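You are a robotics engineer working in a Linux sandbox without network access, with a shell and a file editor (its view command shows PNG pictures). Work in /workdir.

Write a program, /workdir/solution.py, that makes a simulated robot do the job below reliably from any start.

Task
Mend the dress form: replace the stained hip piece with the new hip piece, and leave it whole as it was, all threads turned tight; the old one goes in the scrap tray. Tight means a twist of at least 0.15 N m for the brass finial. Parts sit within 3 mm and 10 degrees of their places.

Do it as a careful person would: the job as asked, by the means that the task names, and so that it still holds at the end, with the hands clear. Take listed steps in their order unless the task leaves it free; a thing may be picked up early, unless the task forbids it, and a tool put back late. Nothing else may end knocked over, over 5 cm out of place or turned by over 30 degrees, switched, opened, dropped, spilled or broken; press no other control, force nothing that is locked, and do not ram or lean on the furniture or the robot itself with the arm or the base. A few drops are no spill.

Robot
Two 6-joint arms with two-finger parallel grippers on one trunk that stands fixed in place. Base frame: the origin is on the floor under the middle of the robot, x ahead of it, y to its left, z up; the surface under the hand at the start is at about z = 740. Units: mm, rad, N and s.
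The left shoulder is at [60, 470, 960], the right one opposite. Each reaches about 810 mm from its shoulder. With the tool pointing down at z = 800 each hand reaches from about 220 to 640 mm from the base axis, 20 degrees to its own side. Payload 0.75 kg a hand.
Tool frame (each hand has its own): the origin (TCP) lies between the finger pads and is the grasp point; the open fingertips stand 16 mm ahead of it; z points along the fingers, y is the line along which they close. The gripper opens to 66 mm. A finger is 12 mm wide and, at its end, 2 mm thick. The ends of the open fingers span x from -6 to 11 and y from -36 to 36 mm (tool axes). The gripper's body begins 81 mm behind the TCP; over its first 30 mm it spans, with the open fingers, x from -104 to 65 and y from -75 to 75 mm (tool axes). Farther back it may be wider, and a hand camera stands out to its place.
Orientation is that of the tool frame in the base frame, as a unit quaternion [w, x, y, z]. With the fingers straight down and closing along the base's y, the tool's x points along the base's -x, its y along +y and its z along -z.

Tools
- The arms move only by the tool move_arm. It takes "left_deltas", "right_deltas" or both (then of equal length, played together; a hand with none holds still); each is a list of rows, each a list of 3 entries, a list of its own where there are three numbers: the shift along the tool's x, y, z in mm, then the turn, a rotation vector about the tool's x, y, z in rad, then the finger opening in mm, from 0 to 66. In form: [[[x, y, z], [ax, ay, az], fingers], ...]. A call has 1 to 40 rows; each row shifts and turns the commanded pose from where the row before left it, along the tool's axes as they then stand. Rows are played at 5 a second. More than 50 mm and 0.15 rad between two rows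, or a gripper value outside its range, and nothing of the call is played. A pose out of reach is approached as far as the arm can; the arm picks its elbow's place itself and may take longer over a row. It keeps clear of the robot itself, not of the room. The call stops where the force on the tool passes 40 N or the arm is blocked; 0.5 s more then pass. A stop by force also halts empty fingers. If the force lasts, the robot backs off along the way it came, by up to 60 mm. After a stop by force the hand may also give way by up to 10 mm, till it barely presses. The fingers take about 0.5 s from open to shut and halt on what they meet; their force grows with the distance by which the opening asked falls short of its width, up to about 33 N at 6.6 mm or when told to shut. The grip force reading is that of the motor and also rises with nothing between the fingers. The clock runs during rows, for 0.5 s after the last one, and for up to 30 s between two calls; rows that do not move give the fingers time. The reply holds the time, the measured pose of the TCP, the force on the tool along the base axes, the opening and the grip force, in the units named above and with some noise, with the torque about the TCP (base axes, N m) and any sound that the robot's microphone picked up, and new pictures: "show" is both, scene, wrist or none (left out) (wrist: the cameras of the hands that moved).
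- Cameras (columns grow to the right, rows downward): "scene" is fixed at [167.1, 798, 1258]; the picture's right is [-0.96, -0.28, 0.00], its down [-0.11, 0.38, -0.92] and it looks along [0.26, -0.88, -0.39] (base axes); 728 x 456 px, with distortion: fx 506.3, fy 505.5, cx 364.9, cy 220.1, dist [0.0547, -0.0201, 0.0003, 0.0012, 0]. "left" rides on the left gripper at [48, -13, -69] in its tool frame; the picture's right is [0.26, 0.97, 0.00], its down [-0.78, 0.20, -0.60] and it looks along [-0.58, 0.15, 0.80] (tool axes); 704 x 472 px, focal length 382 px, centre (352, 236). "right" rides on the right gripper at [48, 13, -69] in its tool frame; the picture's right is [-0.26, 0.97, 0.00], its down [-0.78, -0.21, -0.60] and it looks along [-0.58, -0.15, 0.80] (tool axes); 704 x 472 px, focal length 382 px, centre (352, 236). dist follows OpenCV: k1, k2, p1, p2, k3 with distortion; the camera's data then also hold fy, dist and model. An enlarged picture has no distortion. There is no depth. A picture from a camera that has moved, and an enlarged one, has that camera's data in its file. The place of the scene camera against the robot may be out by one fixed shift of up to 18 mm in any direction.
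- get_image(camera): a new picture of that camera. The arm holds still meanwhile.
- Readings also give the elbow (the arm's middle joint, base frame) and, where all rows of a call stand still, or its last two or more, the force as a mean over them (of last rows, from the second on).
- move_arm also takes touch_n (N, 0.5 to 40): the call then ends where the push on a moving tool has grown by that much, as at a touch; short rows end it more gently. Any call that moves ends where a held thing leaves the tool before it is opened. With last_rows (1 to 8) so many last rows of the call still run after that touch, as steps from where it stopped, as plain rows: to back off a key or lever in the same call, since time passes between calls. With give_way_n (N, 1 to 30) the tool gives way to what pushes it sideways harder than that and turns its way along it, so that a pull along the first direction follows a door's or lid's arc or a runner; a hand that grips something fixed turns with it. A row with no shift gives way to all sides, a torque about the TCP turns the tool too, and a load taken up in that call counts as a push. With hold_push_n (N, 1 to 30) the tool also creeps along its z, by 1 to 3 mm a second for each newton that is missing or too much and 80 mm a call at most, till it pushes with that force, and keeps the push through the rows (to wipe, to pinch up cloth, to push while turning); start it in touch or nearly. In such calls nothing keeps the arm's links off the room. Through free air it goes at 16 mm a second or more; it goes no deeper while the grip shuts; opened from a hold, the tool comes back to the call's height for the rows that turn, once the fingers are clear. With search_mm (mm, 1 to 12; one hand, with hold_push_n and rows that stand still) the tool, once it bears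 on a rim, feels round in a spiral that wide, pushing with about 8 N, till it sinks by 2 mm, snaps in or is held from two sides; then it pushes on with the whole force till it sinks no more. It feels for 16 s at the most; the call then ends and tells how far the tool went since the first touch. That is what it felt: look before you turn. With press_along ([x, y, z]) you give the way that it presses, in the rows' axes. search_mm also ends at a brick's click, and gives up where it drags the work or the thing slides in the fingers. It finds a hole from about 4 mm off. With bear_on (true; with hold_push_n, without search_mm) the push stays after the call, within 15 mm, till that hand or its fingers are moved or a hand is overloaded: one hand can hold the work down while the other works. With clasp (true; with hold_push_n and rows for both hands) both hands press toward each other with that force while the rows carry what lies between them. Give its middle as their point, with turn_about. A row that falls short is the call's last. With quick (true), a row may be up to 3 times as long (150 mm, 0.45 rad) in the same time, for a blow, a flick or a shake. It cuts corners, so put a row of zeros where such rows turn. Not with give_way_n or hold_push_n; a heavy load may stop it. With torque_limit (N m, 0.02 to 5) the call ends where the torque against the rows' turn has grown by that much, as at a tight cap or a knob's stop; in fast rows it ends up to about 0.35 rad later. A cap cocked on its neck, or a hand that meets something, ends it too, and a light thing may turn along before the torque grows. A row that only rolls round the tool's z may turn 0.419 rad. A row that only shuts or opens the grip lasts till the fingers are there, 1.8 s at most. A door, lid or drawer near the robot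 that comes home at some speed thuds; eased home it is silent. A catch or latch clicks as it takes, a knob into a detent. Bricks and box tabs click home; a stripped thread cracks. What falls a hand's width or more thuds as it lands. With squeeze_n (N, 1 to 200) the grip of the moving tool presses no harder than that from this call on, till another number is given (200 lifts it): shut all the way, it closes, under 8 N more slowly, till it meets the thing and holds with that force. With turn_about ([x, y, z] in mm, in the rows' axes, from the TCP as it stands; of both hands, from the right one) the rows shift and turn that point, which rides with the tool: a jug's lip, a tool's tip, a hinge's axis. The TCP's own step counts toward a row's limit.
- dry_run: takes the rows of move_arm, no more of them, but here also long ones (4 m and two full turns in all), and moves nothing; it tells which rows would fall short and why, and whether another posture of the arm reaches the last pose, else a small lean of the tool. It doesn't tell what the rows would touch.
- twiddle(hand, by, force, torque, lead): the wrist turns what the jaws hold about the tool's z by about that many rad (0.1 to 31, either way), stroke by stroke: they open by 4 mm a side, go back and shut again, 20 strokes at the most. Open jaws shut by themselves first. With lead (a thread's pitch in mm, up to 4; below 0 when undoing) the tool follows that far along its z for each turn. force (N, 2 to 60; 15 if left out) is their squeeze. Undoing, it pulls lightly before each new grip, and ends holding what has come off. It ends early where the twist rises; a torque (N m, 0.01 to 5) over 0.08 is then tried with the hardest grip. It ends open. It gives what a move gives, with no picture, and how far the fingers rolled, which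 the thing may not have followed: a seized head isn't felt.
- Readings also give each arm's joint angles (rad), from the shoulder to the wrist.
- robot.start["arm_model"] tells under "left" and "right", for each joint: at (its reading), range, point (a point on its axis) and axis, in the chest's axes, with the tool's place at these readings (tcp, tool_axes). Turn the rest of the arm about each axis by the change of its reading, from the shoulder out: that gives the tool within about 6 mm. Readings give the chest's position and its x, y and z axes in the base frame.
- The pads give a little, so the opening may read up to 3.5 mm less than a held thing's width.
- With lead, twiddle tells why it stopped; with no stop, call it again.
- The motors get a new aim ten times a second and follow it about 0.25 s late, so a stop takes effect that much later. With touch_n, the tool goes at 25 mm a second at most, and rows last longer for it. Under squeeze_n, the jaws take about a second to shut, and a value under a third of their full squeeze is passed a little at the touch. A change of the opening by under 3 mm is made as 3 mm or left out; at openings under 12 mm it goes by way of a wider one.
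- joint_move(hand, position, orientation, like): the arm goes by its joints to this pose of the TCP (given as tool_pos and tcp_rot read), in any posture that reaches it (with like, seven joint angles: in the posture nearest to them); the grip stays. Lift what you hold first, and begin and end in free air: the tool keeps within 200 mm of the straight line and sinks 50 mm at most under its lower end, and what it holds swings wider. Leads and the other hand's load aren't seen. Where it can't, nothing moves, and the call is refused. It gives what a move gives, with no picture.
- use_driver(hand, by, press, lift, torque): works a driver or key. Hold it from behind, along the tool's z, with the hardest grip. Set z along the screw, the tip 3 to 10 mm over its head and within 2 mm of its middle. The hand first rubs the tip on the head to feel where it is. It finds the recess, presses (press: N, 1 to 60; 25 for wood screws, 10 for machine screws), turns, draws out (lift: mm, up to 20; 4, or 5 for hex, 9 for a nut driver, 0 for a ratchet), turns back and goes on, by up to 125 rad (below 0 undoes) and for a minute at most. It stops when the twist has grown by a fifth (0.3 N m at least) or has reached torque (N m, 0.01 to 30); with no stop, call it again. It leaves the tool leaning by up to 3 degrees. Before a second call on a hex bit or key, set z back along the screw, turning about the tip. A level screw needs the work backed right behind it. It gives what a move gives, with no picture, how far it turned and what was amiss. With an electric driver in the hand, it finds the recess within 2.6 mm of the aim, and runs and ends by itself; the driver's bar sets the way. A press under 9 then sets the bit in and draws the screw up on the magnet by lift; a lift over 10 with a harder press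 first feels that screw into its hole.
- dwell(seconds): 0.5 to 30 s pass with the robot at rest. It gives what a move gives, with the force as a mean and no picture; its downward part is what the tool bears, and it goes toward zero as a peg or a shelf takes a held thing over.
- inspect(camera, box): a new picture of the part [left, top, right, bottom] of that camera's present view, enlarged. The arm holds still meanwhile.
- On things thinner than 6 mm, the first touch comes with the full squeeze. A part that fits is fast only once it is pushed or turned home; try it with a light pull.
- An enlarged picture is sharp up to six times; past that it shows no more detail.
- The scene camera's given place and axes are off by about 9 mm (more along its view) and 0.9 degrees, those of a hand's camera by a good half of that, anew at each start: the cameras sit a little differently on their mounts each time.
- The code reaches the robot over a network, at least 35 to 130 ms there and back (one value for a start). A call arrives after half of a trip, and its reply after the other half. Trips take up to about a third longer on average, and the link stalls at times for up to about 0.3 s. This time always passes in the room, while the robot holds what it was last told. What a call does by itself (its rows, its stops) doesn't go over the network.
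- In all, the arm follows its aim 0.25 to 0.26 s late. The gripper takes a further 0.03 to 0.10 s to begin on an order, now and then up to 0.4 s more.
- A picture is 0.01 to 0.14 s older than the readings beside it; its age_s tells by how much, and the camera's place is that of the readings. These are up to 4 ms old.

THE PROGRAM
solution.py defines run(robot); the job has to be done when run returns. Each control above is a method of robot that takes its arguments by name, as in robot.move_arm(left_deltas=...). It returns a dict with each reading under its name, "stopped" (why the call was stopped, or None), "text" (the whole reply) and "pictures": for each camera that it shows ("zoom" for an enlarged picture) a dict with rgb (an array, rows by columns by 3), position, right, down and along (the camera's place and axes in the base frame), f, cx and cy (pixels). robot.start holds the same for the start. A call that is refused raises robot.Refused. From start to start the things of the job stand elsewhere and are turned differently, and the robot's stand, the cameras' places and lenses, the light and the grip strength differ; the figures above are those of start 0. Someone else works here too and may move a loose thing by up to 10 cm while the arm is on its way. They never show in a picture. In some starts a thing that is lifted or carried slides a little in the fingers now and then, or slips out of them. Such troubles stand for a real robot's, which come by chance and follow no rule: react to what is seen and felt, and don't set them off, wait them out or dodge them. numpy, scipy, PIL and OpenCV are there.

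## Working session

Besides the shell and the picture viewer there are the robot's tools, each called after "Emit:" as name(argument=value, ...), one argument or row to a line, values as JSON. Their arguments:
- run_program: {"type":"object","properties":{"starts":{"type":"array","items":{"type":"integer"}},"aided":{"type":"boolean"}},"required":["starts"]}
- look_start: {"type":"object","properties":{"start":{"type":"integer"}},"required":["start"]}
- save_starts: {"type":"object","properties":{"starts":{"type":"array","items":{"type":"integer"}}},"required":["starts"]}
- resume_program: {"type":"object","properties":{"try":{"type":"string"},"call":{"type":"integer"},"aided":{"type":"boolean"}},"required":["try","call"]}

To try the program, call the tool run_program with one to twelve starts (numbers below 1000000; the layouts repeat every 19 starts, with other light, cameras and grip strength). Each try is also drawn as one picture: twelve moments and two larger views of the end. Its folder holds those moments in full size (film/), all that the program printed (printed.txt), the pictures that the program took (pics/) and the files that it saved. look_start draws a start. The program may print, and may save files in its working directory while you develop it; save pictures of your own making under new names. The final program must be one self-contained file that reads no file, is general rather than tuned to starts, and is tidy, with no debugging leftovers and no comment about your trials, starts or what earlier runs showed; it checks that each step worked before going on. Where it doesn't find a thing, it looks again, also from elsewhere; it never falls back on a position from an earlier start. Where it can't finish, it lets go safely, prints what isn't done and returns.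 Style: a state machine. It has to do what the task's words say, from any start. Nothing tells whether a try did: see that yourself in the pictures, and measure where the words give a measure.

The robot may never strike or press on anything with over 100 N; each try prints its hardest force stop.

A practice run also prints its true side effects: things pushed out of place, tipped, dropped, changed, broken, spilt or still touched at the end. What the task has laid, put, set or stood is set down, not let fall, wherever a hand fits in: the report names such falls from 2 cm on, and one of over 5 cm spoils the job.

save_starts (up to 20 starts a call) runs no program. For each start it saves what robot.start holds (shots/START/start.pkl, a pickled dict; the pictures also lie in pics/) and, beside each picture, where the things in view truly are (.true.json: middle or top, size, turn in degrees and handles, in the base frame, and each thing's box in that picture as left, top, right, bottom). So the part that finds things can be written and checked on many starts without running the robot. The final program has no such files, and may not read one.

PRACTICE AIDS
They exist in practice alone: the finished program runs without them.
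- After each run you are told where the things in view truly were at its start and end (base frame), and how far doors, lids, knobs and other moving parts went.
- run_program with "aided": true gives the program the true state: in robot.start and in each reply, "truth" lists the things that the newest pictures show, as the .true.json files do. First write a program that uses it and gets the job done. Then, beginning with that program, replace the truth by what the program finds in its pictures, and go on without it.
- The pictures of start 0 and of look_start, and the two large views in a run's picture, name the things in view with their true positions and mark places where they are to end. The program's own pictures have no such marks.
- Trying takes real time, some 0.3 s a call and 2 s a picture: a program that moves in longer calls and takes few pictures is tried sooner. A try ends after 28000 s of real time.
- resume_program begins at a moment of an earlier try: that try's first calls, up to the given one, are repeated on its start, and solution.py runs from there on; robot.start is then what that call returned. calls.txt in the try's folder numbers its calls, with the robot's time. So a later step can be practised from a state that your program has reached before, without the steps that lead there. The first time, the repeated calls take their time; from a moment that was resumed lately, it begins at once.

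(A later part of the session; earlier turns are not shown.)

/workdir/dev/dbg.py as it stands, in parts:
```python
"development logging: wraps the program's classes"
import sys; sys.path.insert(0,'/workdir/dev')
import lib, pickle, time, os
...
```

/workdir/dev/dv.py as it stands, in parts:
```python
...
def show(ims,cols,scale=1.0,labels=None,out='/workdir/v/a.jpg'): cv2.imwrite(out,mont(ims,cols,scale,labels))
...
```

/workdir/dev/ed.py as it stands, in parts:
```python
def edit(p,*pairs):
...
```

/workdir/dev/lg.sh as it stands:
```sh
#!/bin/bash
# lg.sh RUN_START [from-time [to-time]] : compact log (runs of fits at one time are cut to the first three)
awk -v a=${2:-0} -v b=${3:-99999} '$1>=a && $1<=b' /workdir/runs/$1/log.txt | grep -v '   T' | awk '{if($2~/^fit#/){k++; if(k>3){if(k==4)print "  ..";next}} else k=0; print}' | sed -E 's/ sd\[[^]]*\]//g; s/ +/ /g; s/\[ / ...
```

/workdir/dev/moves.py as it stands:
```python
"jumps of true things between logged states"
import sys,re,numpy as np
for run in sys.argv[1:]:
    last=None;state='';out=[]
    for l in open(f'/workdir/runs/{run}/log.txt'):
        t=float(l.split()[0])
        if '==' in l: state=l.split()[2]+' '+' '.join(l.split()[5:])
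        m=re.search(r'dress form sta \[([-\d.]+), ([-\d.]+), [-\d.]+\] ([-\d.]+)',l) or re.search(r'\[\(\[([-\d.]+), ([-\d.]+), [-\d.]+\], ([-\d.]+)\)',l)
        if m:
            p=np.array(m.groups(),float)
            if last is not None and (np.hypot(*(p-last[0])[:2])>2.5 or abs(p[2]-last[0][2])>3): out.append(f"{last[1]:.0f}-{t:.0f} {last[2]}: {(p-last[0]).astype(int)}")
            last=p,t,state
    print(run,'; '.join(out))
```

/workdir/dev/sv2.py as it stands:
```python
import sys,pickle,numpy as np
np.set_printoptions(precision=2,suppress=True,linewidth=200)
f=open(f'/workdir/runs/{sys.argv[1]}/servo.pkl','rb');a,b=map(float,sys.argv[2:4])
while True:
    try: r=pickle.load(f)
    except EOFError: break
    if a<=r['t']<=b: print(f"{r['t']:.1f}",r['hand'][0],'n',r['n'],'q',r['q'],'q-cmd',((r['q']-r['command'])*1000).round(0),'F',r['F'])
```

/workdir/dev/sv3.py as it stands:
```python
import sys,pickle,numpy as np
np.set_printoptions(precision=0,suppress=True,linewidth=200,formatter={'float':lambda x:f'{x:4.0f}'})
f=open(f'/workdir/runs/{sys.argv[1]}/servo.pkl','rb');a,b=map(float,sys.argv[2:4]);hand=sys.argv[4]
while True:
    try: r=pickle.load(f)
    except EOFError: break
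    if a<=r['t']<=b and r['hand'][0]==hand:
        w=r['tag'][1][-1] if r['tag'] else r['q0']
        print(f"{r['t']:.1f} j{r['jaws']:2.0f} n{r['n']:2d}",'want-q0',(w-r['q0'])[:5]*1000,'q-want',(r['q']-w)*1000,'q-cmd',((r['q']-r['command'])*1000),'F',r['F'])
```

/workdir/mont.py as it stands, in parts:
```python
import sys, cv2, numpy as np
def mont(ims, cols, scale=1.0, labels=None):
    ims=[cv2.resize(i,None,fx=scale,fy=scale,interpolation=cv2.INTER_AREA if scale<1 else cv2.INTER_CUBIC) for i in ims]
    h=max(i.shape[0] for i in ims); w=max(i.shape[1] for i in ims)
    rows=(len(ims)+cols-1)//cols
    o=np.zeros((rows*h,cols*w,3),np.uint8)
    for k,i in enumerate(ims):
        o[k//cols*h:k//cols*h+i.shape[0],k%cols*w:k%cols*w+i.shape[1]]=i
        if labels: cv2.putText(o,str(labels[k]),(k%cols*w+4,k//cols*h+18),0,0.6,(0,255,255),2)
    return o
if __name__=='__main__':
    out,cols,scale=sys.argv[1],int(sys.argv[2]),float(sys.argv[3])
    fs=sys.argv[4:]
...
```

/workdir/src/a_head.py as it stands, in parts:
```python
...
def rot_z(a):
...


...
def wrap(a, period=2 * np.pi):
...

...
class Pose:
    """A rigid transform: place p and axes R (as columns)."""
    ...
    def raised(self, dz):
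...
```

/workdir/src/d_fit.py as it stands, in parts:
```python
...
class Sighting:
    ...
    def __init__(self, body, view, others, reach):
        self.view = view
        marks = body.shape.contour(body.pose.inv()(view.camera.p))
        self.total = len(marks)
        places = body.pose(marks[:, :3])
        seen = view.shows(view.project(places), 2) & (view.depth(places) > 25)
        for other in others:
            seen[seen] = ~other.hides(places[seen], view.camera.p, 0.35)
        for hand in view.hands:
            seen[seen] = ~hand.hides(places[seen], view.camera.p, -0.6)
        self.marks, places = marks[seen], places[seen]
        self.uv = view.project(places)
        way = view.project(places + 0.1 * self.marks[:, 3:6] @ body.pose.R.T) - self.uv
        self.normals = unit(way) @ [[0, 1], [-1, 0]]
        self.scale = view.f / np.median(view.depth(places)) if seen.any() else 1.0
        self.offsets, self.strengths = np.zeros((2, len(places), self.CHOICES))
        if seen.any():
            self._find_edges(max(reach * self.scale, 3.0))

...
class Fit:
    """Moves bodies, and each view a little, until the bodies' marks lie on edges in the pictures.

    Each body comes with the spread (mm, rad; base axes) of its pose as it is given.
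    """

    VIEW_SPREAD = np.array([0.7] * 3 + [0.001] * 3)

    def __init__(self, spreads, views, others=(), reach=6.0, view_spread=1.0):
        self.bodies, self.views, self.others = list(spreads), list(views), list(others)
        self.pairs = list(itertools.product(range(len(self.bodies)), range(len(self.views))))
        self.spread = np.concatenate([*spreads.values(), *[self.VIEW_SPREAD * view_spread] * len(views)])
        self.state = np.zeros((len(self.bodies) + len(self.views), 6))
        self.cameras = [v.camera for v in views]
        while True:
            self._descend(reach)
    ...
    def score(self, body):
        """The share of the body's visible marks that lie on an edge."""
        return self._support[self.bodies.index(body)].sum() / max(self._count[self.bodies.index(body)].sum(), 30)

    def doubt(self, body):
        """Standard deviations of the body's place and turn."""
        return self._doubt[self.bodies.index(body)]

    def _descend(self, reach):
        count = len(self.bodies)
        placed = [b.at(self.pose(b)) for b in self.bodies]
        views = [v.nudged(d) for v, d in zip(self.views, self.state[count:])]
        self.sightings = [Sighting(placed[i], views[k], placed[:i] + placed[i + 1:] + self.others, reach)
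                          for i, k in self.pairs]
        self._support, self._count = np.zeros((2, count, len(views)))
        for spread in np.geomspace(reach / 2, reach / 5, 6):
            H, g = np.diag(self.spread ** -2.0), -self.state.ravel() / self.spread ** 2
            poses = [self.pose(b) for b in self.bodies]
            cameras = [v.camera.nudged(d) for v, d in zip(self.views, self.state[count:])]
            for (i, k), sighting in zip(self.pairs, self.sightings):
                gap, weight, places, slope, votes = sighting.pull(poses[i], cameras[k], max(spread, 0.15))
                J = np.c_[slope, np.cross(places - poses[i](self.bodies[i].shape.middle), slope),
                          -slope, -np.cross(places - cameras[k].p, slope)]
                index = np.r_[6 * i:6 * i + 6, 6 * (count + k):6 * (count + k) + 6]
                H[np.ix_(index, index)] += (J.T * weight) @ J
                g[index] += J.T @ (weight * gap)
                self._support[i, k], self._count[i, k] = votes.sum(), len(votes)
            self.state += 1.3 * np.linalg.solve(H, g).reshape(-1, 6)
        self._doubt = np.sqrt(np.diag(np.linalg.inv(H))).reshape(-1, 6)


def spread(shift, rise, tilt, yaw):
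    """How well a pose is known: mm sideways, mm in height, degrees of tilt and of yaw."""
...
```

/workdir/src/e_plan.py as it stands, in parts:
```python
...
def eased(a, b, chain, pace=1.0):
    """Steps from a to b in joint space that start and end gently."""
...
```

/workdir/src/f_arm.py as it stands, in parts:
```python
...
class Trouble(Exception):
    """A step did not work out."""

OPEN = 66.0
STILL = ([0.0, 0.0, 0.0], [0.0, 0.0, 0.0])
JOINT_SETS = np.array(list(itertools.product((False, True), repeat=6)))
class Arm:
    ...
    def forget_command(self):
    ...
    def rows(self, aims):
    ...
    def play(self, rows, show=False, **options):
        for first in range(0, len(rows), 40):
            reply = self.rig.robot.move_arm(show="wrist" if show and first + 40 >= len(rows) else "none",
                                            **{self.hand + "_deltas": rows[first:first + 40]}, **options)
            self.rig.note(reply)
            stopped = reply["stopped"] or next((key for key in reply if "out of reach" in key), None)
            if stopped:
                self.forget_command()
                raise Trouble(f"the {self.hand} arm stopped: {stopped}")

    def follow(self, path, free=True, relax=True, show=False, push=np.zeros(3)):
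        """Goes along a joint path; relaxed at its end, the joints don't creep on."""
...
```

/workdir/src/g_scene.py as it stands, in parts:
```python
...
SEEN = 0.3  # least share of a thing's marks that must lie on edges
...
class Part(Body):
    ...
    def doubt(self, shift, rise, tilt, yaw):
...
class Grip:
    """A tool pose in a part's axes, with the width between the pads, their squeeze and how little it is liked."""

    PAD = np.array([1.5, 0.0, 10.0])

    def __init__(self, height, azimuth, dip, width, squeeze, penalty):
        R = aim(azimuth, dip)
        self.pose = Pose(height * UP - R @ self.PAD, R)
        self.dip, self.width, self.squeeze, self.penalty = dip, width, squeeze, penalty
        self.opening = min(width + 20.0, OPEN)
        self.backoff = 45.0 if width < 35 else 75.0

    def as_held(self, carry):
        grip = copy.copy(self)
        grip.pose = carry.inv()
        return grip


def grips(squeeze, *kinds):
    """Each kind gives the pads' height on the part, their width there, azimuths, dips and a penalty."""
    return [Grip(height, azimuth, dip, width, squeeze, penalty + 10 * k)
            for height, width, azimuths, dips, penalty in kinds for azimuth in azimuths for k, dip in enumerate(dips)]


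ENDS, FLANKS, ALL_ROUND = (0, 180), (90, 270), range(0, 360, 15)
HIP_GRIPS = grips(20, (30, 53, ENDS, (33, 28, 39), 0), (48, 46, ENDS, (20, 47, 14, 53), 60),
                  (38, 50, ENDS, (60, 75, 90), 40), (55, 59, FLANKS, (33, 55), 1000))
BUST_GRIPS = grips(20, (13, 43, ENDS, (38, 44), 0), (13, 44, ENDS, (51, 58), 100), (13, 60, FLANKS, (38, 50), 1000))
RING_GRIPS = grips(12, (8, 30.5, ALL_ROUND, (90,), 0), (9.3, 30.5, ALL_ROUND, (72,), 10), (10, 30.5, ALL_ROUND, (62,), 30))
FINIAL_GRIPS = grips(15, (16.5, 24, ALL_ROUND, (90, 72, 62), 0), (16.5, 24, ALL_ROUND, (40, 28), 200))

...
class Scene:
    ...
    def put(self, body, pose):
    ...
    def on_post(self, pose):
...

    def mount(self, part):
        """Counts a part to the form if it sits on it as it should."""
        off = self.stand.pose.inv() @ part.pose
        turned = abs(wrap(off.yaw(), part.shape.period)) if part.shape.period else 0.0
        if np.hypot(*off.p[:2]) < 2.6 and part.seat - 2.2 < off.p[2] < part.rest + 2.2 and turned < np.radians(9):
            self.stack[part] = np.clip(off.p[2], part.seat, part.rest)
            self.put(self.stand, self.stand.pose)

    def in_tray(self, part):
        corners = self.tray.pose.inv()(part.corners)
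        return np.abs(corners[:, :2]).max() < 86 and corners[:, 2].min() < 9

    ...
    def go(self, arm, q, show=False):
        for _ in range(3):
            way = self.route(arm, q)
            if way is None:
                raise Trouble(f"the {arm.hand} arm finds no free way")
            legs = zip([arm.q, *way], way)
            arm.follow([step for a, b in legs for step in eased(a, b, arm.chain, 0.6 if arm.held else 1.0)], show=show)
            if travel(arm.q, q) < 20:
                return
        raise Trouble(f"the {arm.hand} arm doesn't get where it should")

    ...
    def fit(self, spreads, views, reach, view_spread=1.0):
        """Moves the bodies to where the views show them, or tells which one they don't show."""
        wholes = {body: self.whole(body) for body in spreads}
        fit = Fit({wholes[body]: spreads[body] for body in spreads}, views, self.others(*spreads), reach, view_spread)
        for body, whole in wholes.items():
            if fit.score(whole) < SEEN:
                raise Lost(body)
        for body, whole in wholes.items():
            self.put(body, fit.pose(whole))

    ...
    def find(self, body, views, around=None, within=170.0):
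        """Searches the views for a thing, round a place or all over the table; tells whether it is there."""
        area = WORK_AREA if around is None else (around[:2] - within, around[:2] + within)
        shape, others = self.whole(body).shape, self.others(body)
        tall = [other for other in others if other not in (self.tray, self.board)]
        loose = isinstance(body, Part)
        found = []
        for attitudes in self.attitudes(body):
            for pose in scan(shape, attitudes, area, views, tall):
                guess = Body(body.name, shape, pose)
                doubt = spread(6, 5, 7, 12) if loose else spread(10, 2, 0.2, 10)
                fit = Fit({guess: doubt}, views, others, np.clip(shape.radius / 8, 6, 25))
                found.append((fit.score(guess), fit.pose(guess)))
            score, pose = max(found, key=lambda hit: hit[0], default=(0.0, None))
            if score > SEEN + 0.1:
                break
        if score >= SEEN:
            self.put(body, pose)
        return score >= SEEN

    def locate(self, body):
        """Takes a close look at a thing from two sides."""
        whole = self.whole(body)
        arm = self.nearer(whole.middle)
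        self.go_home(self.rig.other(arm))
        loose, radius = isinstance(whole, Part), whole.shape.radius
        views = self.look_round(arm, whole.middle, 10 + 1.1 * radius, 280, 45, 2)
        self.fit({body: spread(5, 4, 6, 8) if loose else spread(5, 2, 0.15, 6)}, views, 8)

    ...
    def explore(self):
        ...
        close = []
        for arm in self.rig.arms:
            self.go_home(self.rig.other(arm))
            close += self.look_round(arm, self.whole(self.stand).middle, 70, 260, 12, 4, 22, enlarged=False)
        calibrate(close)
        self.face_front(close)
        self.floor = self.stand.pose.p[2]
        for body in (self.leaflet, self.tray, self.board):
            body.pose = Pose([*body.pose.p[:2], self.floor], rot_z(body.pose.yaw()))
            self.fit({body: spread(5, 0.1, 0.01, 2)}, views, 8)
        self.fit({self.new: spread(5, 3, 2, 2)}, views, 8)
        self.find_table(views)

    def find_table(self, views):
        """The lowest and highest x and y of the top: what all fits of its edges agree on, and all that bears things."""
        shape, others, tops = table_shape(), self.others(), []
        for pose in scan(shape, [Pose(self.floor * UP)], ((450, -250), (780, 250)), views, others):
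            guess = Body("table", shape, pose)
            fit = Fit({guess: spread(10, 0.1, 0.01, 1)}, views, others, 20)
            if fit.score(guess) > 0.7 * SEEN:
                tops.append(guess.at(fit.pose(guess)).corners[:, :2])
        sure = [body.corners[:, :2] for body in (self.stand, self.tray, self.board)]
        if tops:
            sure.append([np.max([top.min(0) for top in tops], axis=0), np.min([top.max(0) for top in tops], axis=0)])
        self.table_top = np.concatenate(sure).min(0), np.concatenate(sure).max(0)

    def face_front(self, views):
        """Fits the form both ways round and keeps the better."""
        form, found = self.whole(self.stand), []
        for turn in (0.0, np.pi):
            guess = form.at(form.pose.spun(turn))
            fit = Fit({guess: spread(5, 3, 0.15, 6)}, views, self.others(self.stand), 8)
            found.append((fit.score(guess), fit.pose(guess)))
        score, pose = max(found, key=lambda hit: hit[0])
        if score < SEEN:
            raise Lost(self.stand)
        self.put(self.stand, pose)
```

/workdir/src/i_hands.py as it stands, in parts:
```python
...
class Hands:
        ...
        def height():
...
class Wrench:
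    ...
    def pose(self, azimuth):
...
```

```bash
cd /workdir; sed -i 's|s/left \\\[(\[^ \]+ \[^ \]+ \[^ \]+) \[^\]\]\*\\\] F/rest\[\\1\] F/|s/\\] left \\[([^ ]+ [^ ]+ [^] ]+)[^]]*\\] F/] rest[\\1] F/|' dev/lg.sh; tail -1 dev/lg.sh | cut -c200-; dev/lg.sh 032_start9 434 443; echo ...; dev/lg.sh 032_start3 630 676 | grep -v settle; echo ...; dev/lg.sh 032_start4 735 765 | grep -v settle
```

```text
//g; s/ +/ /g; s/\[ /[/g; s/ \]/]/g; s/-0\. /0 /g; s/([0-9])\.([] ])/\1\2/g; s/\.0,/,/g; s/\.0\]/]/g; s/ piece//g; s/\] left \[([^ ]+ [^ ]+ [^] ]+)[^]]*\] F/] rest[\1] F/' | cut -c1-${W:-130}
 435.5 glide left [469 100 987] rest[0.9 -0.2 3.3] F [3.8, -3.8, 1]
 437.5 glide left [470 100 993] rest[0.5 0.2 0.7] F [-0.7, 2.7, -3.6]
 441.0 swing -42 twist -0.02 open 23.7 off [0.6 0.3 0.8] F [-2.2, 1.6, -5] H [430.8 74.1 773.9] [-1.4, -2.1, 13.2]
 443.0 glide left [469 100 1014] rest[1.2 -2.1 21.3] F [2.3, -0.7, -14.5]
 443.0 !! Trouble("the finial doesn't come up")
 443.0 == recover call 169 
 443.0 fit#47 1 finial s0.26 n106 d[-2.1 0.7 0.4 0.5 0.7 -0]
 443.0 fit#48 1 finial s0.26 n122 d[-1.4 0.1 0.7 1.1 0.2 -0]
 443.0 fit#49 1 finial s0.34 n88 d[-2.7 2.3 0.1 4 -2.7 0]
 ..
...
 634.1 go right [0.42 0.04 1.97 1.15 0.89 -1.72] err [0.6 -1.2 -2.9]
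 641.8 go right [0.29 0.71 1.08 -2 -1.58 0.01] err [0.7 -1.3 -0.5]
 641.8 fit#73 2 new hip s0.69 n298 d[0.4 -0.3 0 -0.1 -0.2 -0.6] | stand s0.71 n184 d[0.6 -1.2 1.7 0 0 0.9]
 644.0 glide left [421 -52 1004] rest[0.1 -1.2 2.6] F [-1, 2.3, -1.3]
 648.6 fit#74 1 new hip s0.69 n169 d[0.1 0.1 0 0.1 0.2 -0.1] | stand s0.69 n58 d[0 0 0 0 0 0]
 650.9 glide left [421 -52 992] rest[-1.4 0 0.6] F [-0.5, 0.6, -0.9]
 653.5 glide left [421 -52 976] rest[-0.2 0.2 -3.6] F [-2.7, 2.5, 2.8]
 655.1 glide left [421 -52 984] rest[-0.3 -0.3 4.5] F [0.6, -0.2, -1.1]
 655.1 fit#75 1 new hip s0.73 n213 d[-0.3 0.1 0 0.1 0.2 0.2] | stand s0.83 n29 d[0.1 0 0 0 0 0.1]
 657.5 fit#76 1 new hip s0.73 n211 d[-0.2 -0.1 0.1 -0.1 0.1 0] | stand s0.79 n28 d[0 0 0 0 0 0.1]
 659.4 glide left [421 -52 975] rest[-0.2 1.1 -4.4] F [-0.7, 2.5, 0.3]
 660.9 glide left [421 -52 985] rest[0.5 0 4.3] F [0.5, -0.5, -1]
 660.9 fit#77 1 new hip s0.73 n210 d[-0.2 0 -0.1 0.4 0.5 -0] | stand s0.81 n28 d[0 -0.1 0 0 0 0.1]
 662.2 fit#78 1 new hip s0.73 n210 d[0.2 0 -0.1 0.1 -0.1 -0] | stand s0.82 n28 d[0 -0.1 0 0 0 0]
 664.0 glide left [421 -52 976] rest[-0.6 1.1 -3.8] F [-1.4, 1, -0.2]
 665.6 glide left [421 -52 984] rest[-0.5 0.7 3.3] F [0.5, -0.4, -0.4]
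 665.6 fit#79 1 new hip s0.74 n210 d[-0.4 0.4 0.1 0.6 0.8 0] | stand s0.81 n28 d[0 0 0 0 0 0.1]
 665.6 fit#80 1 new hip s0.74 n211 d[0.1 0.1 0 0 0 0] | stand s0.82 n29 d[0 0 0 0 0 0]
 667.4 glide left [421 -52 975] rest[-0.7 0.6 -4.7] F [-2.1, 2.5, 2.6]
 668.9 glide left [421 -52 985] rest[-0.7 0.1 3.9] F [0.6, -0.1, -0.9]
 668.9 fit#81 1 new hip s0.73 n212 d[-0.8 0.1 0.2 0.9 1.3 -0.1] | stand s0.84 n28 d[0.1 0 0 0 0 0]
 668.9 fit#82 1 new hip s0.73 n213 d[0 0.1 0 0 0.1 0] | stand s0.83 n29 d[0 0 0 0 0 0]
 670.9 glide left [421 -51 975] rest[-0.5 0.6 -4.7] F [-0.3, 0.4, 0.8]
 672.5 glide left [421 -51 985] rest[0.1 -0.5 4.3] F [0, -1.8, -0.6]
 672.5 fit#83 1 new hip s0.73 n212 d[-0.1 0 -0.3 0.2 0.3 -0] | stand s0.82 n28 d[0.1 0 0 0 0 0]
 673.8 fit#84 1 new hip s0.72 n212 d[0.2 0.1 0.1 0 -0.1 0] | stand s0.85 n29 d[0 0 0 0 0 0]
 675.6 glide left [421 -51 975] rest[-0.6 0.7 -4] F [-0.8, 1.2, 0.7]
 675.6 !! Trouble("the new hip doesn't go on the post")
 675.6 == recover call 290 
 675.6 fit#85 1 new hip s0.65 n144 d[-0.4 0.3 -0.1 0 0.3 0.4]
...
 736.4 glide left [395 65 979] rest[0.2 1.7 -5.5] F [-1.9, 1.7, 2.7]
 738.0 glide left [395 65 989] rest[0.2 1.2 1.9] F [1.7, -0.2, -0.9]
 738.0 fit#81 1 new hip s0.73 n137 d[-0.2 0.9 0.1 1.3 0.7 -0.2] | stand s0.75 n31 d[-0.1 0 0 0 0 0]
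 742.6 fit#82 1 new hip s0.71 n136 d[0.2 0 0 0 0 0.1] | stand s0.73 n31 d[-0.1 0 0 0 0 0]
 744.7 glide left [394 65 978] rest[-1 1.8 -6.3] F [-1, 1.1, 4.4]
 746.3 glide left [394 65 990] rest[-0.5 1.5 2.4] F [1.4, -0.9, -1.5]
 746.3 fit#83 1 new hip s0.71 n141 d[-0.9 1.6 -0.1 3.5 2.3 -0.1] | stand s0.74 n30 d[-0.1 0 0 0 0 0]
 751.2 fit#84 1 new hip s0.77 n141 d[-0.2 0.2 0 0.1 0.1 -0.1] | stand s0.73 n31 d[-0.1 -0.1 0 0 0 0]
 753.2 glide left [393 65 978] rest[-1.1 1.2 -5.2] F [-1.2, 0.5, 0.7]
 754.8 glide left [393 65 989] rest[0.9 0.6 2.9] F [-0.2, 0.2, -0.3]
 754.8 fit#85 1 new hip s0.77 n145 d[-0.9 0.9 0 2.2 1.5 -0.2] | stand s0.72 n30 d[-0.1 0 0 0 0 0]
 759.5 fit#86 1 new hip s0.77 n144 d[0 -0.3 0.3 0.1 -0.1 0.1] | stand s0.72 n31 d[-0.1 0 0 0 0 0]
 764.2 fit#87 1 new hip s0.80 n144 d[0 0.1 0 0 0 0] | stand s0.72 n31 d[-0.1 -0.1 0 0 0 0]
```

```bash
cd /workdir; grep '   T' runs/032_start9/log.txt | awk '$1>440 && $1<520' | sed -E 's/; new hip piece[^;]*//; s/; stained.*//; s/\.0//g' | cut -c1-220; dev/lg.sh 032_start9 445 520 | grep '==\|fit\|swing\|glide' | head -20; python3 mont.py v/a.jpg 2 0.9 runs/032_start9/f/047.jpg runs/032_start4/f/083.jpg runs/032_start3/f/081.jpg runs/032_start3/f/074.jpg
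```

```text
 443    T dress form sta [467, 102, 851] -42 0; bust piece [465, 100, 894] -42 0; oak neck ring [466, 101, 943] -42 0; brass finial [466, 101, 970] 103 0
 445.9    T dress form sta [467, 103, 851] -40 0; bust piece [466, 101, 894] -40 0; oak neck ring [468, 104, 943] -41 0; brass finial [467, 103, 970] 103 0
 466.4    T dress form sta [467, 103, 851] -40 0; bust piece [466, 101, 894] -40 0; oak neck ring [468, 104, 943] -41 0; brass finial [467, 103, 970] 103 0
 466.4    T dress form sta [467, 103, 851] -40 0; bust piece [466, 101, 894] -40 0; oak neck ring [468, 104, 943] -41 0; brass finial [467, 103, 970] 103 0
 445.9 == recover call 171 
 466.4 fit#55 1 finial s0.53 n175 d[-1.1 3 0.1 -0.1 -0.4 0] | stand s0.58 n165 d[-0.3 3.8 0.3 0 0 3.3]
 466.4 == decide call 179 
 466.4 == unscrew call 179 
 479.0 fit#56 1 stand s0.54 n716 d[1 1.2 -0.1 0 0 2]
 482.2 glide right [433 79 782] rest[-0.1 -2.8 -7.4] F [0.9, 0.3, 0.3]
 485.5 glide right [433 79 772] rest[-0.7 -3.7 -4.4] F [-0.5, -0.1, 0.2]
 492.4 fit#57 1 stand s0.47 n213 d[-1.4 -0.4 0 0 0 -0.6]
 492.4 fit#58 1 finial s0.65 n104 d[0.2 0.1 0 0 -0.3 0]
 496.0 glide left [469 105 980] rest[0.4 -0.8 1.3] F [-0.7, 1.7, -0.8]
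 499.6 fit#59 2 stand s0.52 n462 d[-0.1 0.1 -0.2 0 0 0.5]
 499.6 fit#60 2 finial s0.66 n209 d[0.1 0.1 0.2 -0.1 0 0]
 511.0 swing 48 twist -0.03 open 24.1 off [0.5 0.5 -0.1] F [-4.2, 3.6, -0.4] H [434.4 81 774.9] [-2.4, -3.3, 14.1]
 519.3 fit#61 2 stand s0.56 n495 d[0.1 0 0.1 0 0 0.1]
 519.3 fit#62 2 finial s0.68 n210 d[0.1 0.1 0.1 0.1 0.2 -0]
```

View /workdir/v/a.jpg

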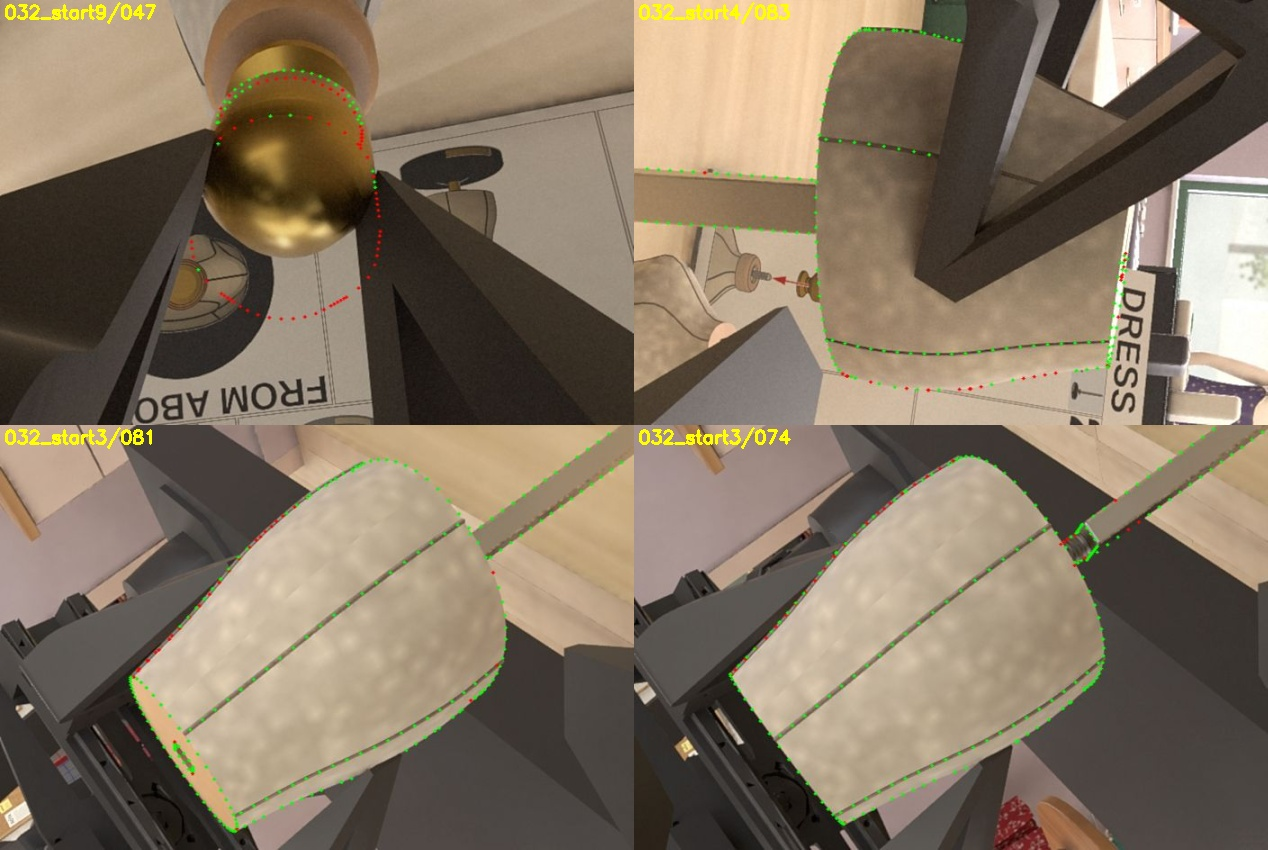

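```bash
cd /workdir; cp -r src snap/src_5; cat dev/ed.py
cat > /tmp/e1.py <<'EOF'
import sys; sys.path.insert(0,'/workdir/dev')
from ed import edit
edit('src/d_fit.py',
('''    def doubt(self, body):
        """Standard deviations of the body's place and turn."""
        return self._doubt[self.bodies.index(body)]

''','''    def in_sight(self, body):
        return self._count[self.bodies.index(body)].sum() >= self.FEW_MARKS

'''),
('''sum(), 30)
''','''sum(), self.FEW_MARKS)
'''),
('''    VIEW_SPREAD = np.array([0.7] * 3 + [0.001] * 3)
''','''    VIEW_SPREAD, FEW_MARKS = np.array([0.7] * 3 + [0.001] * 3), 30
'''),
('''        self._doubt = np.sqrt(np.diag(np.linalg.inv(H))).reshape(-1, 6)
''',''),
('''        self.total = len(marks)
''',''))
edit('src/f_arm.py',
('''            stopped = reply["stopped"] or next((key for key in reply if "out of reach" in key), None)
            if stopped:
                self.forget_command()
                raise Trouble(f"the {self.hand} arm stopped: {stopped}")
''','''            short = any("out of reach" in key for key in reply)
            if reply["stopped"] or short:
                for arm in self.rig.arms:
                    arm.forget_command()
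                if reply["stopped"]:
                    raise Trouble(f"the {self.hand} arm {reply['stopped']}")
                raise OutOfReach(f"the {self.hand} arm fell short of its aim")
'''),
('''OPEN = 66.0
''','''class OutOfReach(Trouble):
    """The robot could not follow the rows."""


OPEN = 66.0
'''))
edit('src/g_scene.py',
('''    """A tool pose in a part's axes, with the width between the pads, their squeeze and how little it is liked."""

    PAD = np.array([1.5, 0.0, 10.0])

    def __init__(self, height, azimuth, dip, width, squeeze, penalty):''','''    """A tool pose in a part's axes, with the width between the pads and how little it is liked."""

    PAD, SQUEEZE = np.array([1.5, 0.0, 10.0]), 28.0

    def __init__(self, height, azimuth, dip, width, penalty=0.0):'''),
('self.dip, self.width, self.squeeze, self.penalty = dip, width, squeeze, penalty','self.dip, self.width, self.penalty = dip, width, penalty'),
('def grips(squeeze, *kinds):','def grips(*kinds):'),
('Grip(height, azimuth, dip, width, squeeze, penalty + 10 * k)','Grip(height, azimuth, dip, width, penalty + 10 * k)'),
('HIP_GRIPS = grips(20, ','HIP_GRIPS = grips('),('BUST_GRIPS = grips(20, ','BUST_GRIPS = grips('),
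('RING_GRIPS = grips(12, ','RING_GRIPS = grips('),('FINIAL_GRIPS = grips(15, ','FINIAL_GRIPS = grips('),
(('    def mount(self, part):','    def in_tray(self, part):'),'''    def height(self, part):
        return part.pose.p[2] - self.stand.pose.p[2]

    def seated(self, part):
        """Whether a part is all the way down on the post, and the right way round."""
        turned = part.shape.period and abs(wrap(part.pose.yaw() - self.stand.pose.yaw(), part.shape.period)) > 0.5
        return self.on_post(part.pose) and -4 < self.height(part) - part.seat < part.rest - part.seat + 3 and not turned

    def mount(self, part):
        """Counts a part to the form if it is seated."""
        if self.seated(part):
            self.stack[part] = np.clip(self.height(part), part.seat, part.rest)
            self.put(self.stand, self.stand.pose)

'''),
('''            arm.follow([step for a, b in legs for step in eased(a, b, arm.chain, 0.6 if arm.held else 1.0)], show=show)
''','''            with contextlib.suppress(OutOfReach):
                arm.follow([q for a, b in legs for q in eased(a, b, arm.chain, 0.6 if arm.held else 1.0)], show=show)
'''),
('''        """Moves the bodies to where the views show them, or tells which one they don't show."""''',
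'''        """Moves the bodies to where the views show them. The first must be seen; the others may be hidden."""'''),
('''        for body, whole in wholes.items():
            if fit.score(whole) < SEEN:
''','''        for k, (body, whole) in enumerate(wholes.items()):
            if fit.score(whole) < SEEN and (k == 0 or fit.in_sight(whole)):
'''),
('spread(10, 2, 0.2, 10)','spread(10, 2, 0, 10)'),('spread(5, 2, 0.15, 6)','spread(5, 2, 0, 6)'),('spread(5, 3, 0.15, 6)','spread(5, 3, 0, 6)'),
('''            body.pose = Pose([*body.pose.p[:2], self.floor], rot_z(body.pose.yaw()))
            self.fit({body: spread(5, 0.1, 0.01, 2)}, views, 8)''','''            body.pose = body.pose.raised(self.floor - body.pose.p[2])
            self.fit({body: spread(5, 0.1, 0, 2)}, views, 8)'''),
('spread(10, 0.1, 0.01, 1)','spread(10, 0.1, 0, 1)'))
EOF
python3 /tmp/e1.py; sed -i 's/, 0\.01, /, 0, /' src/i_hands.py; grep -n "0.01\|\.total\|def doubt" src/[c-j]*.py
```

```text
def edit(p,*pairs):
    p='/workdir/'+p;s=open(p).read()
    for a,b in pairs:
        if isinstance(a,tuple):
            i=s.index(a[0]);j=s.index(a[1],i) if a[1] else len(s);s=s[:i]+b+s[j:]
        else:
            assert a in s,(p,a);s=s.replace(a,b)
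    open(p,'w').write(s)
src/c_calib.py:70:        self.sift = cv2.SIFT_create(1800, contrastThreshold=0.015, enable_precise_upscale=True)
src/c_calib.py:99:    def doubt(self, chain, q):
src/c_calib.py:120:            keep = (miss < 2.0 / first.f) & (ray_a @ base > ray_b @ base - 0.01)
src/g_scene.py:43:    def doubt(self, shift, rise, tilt, yaw):
```

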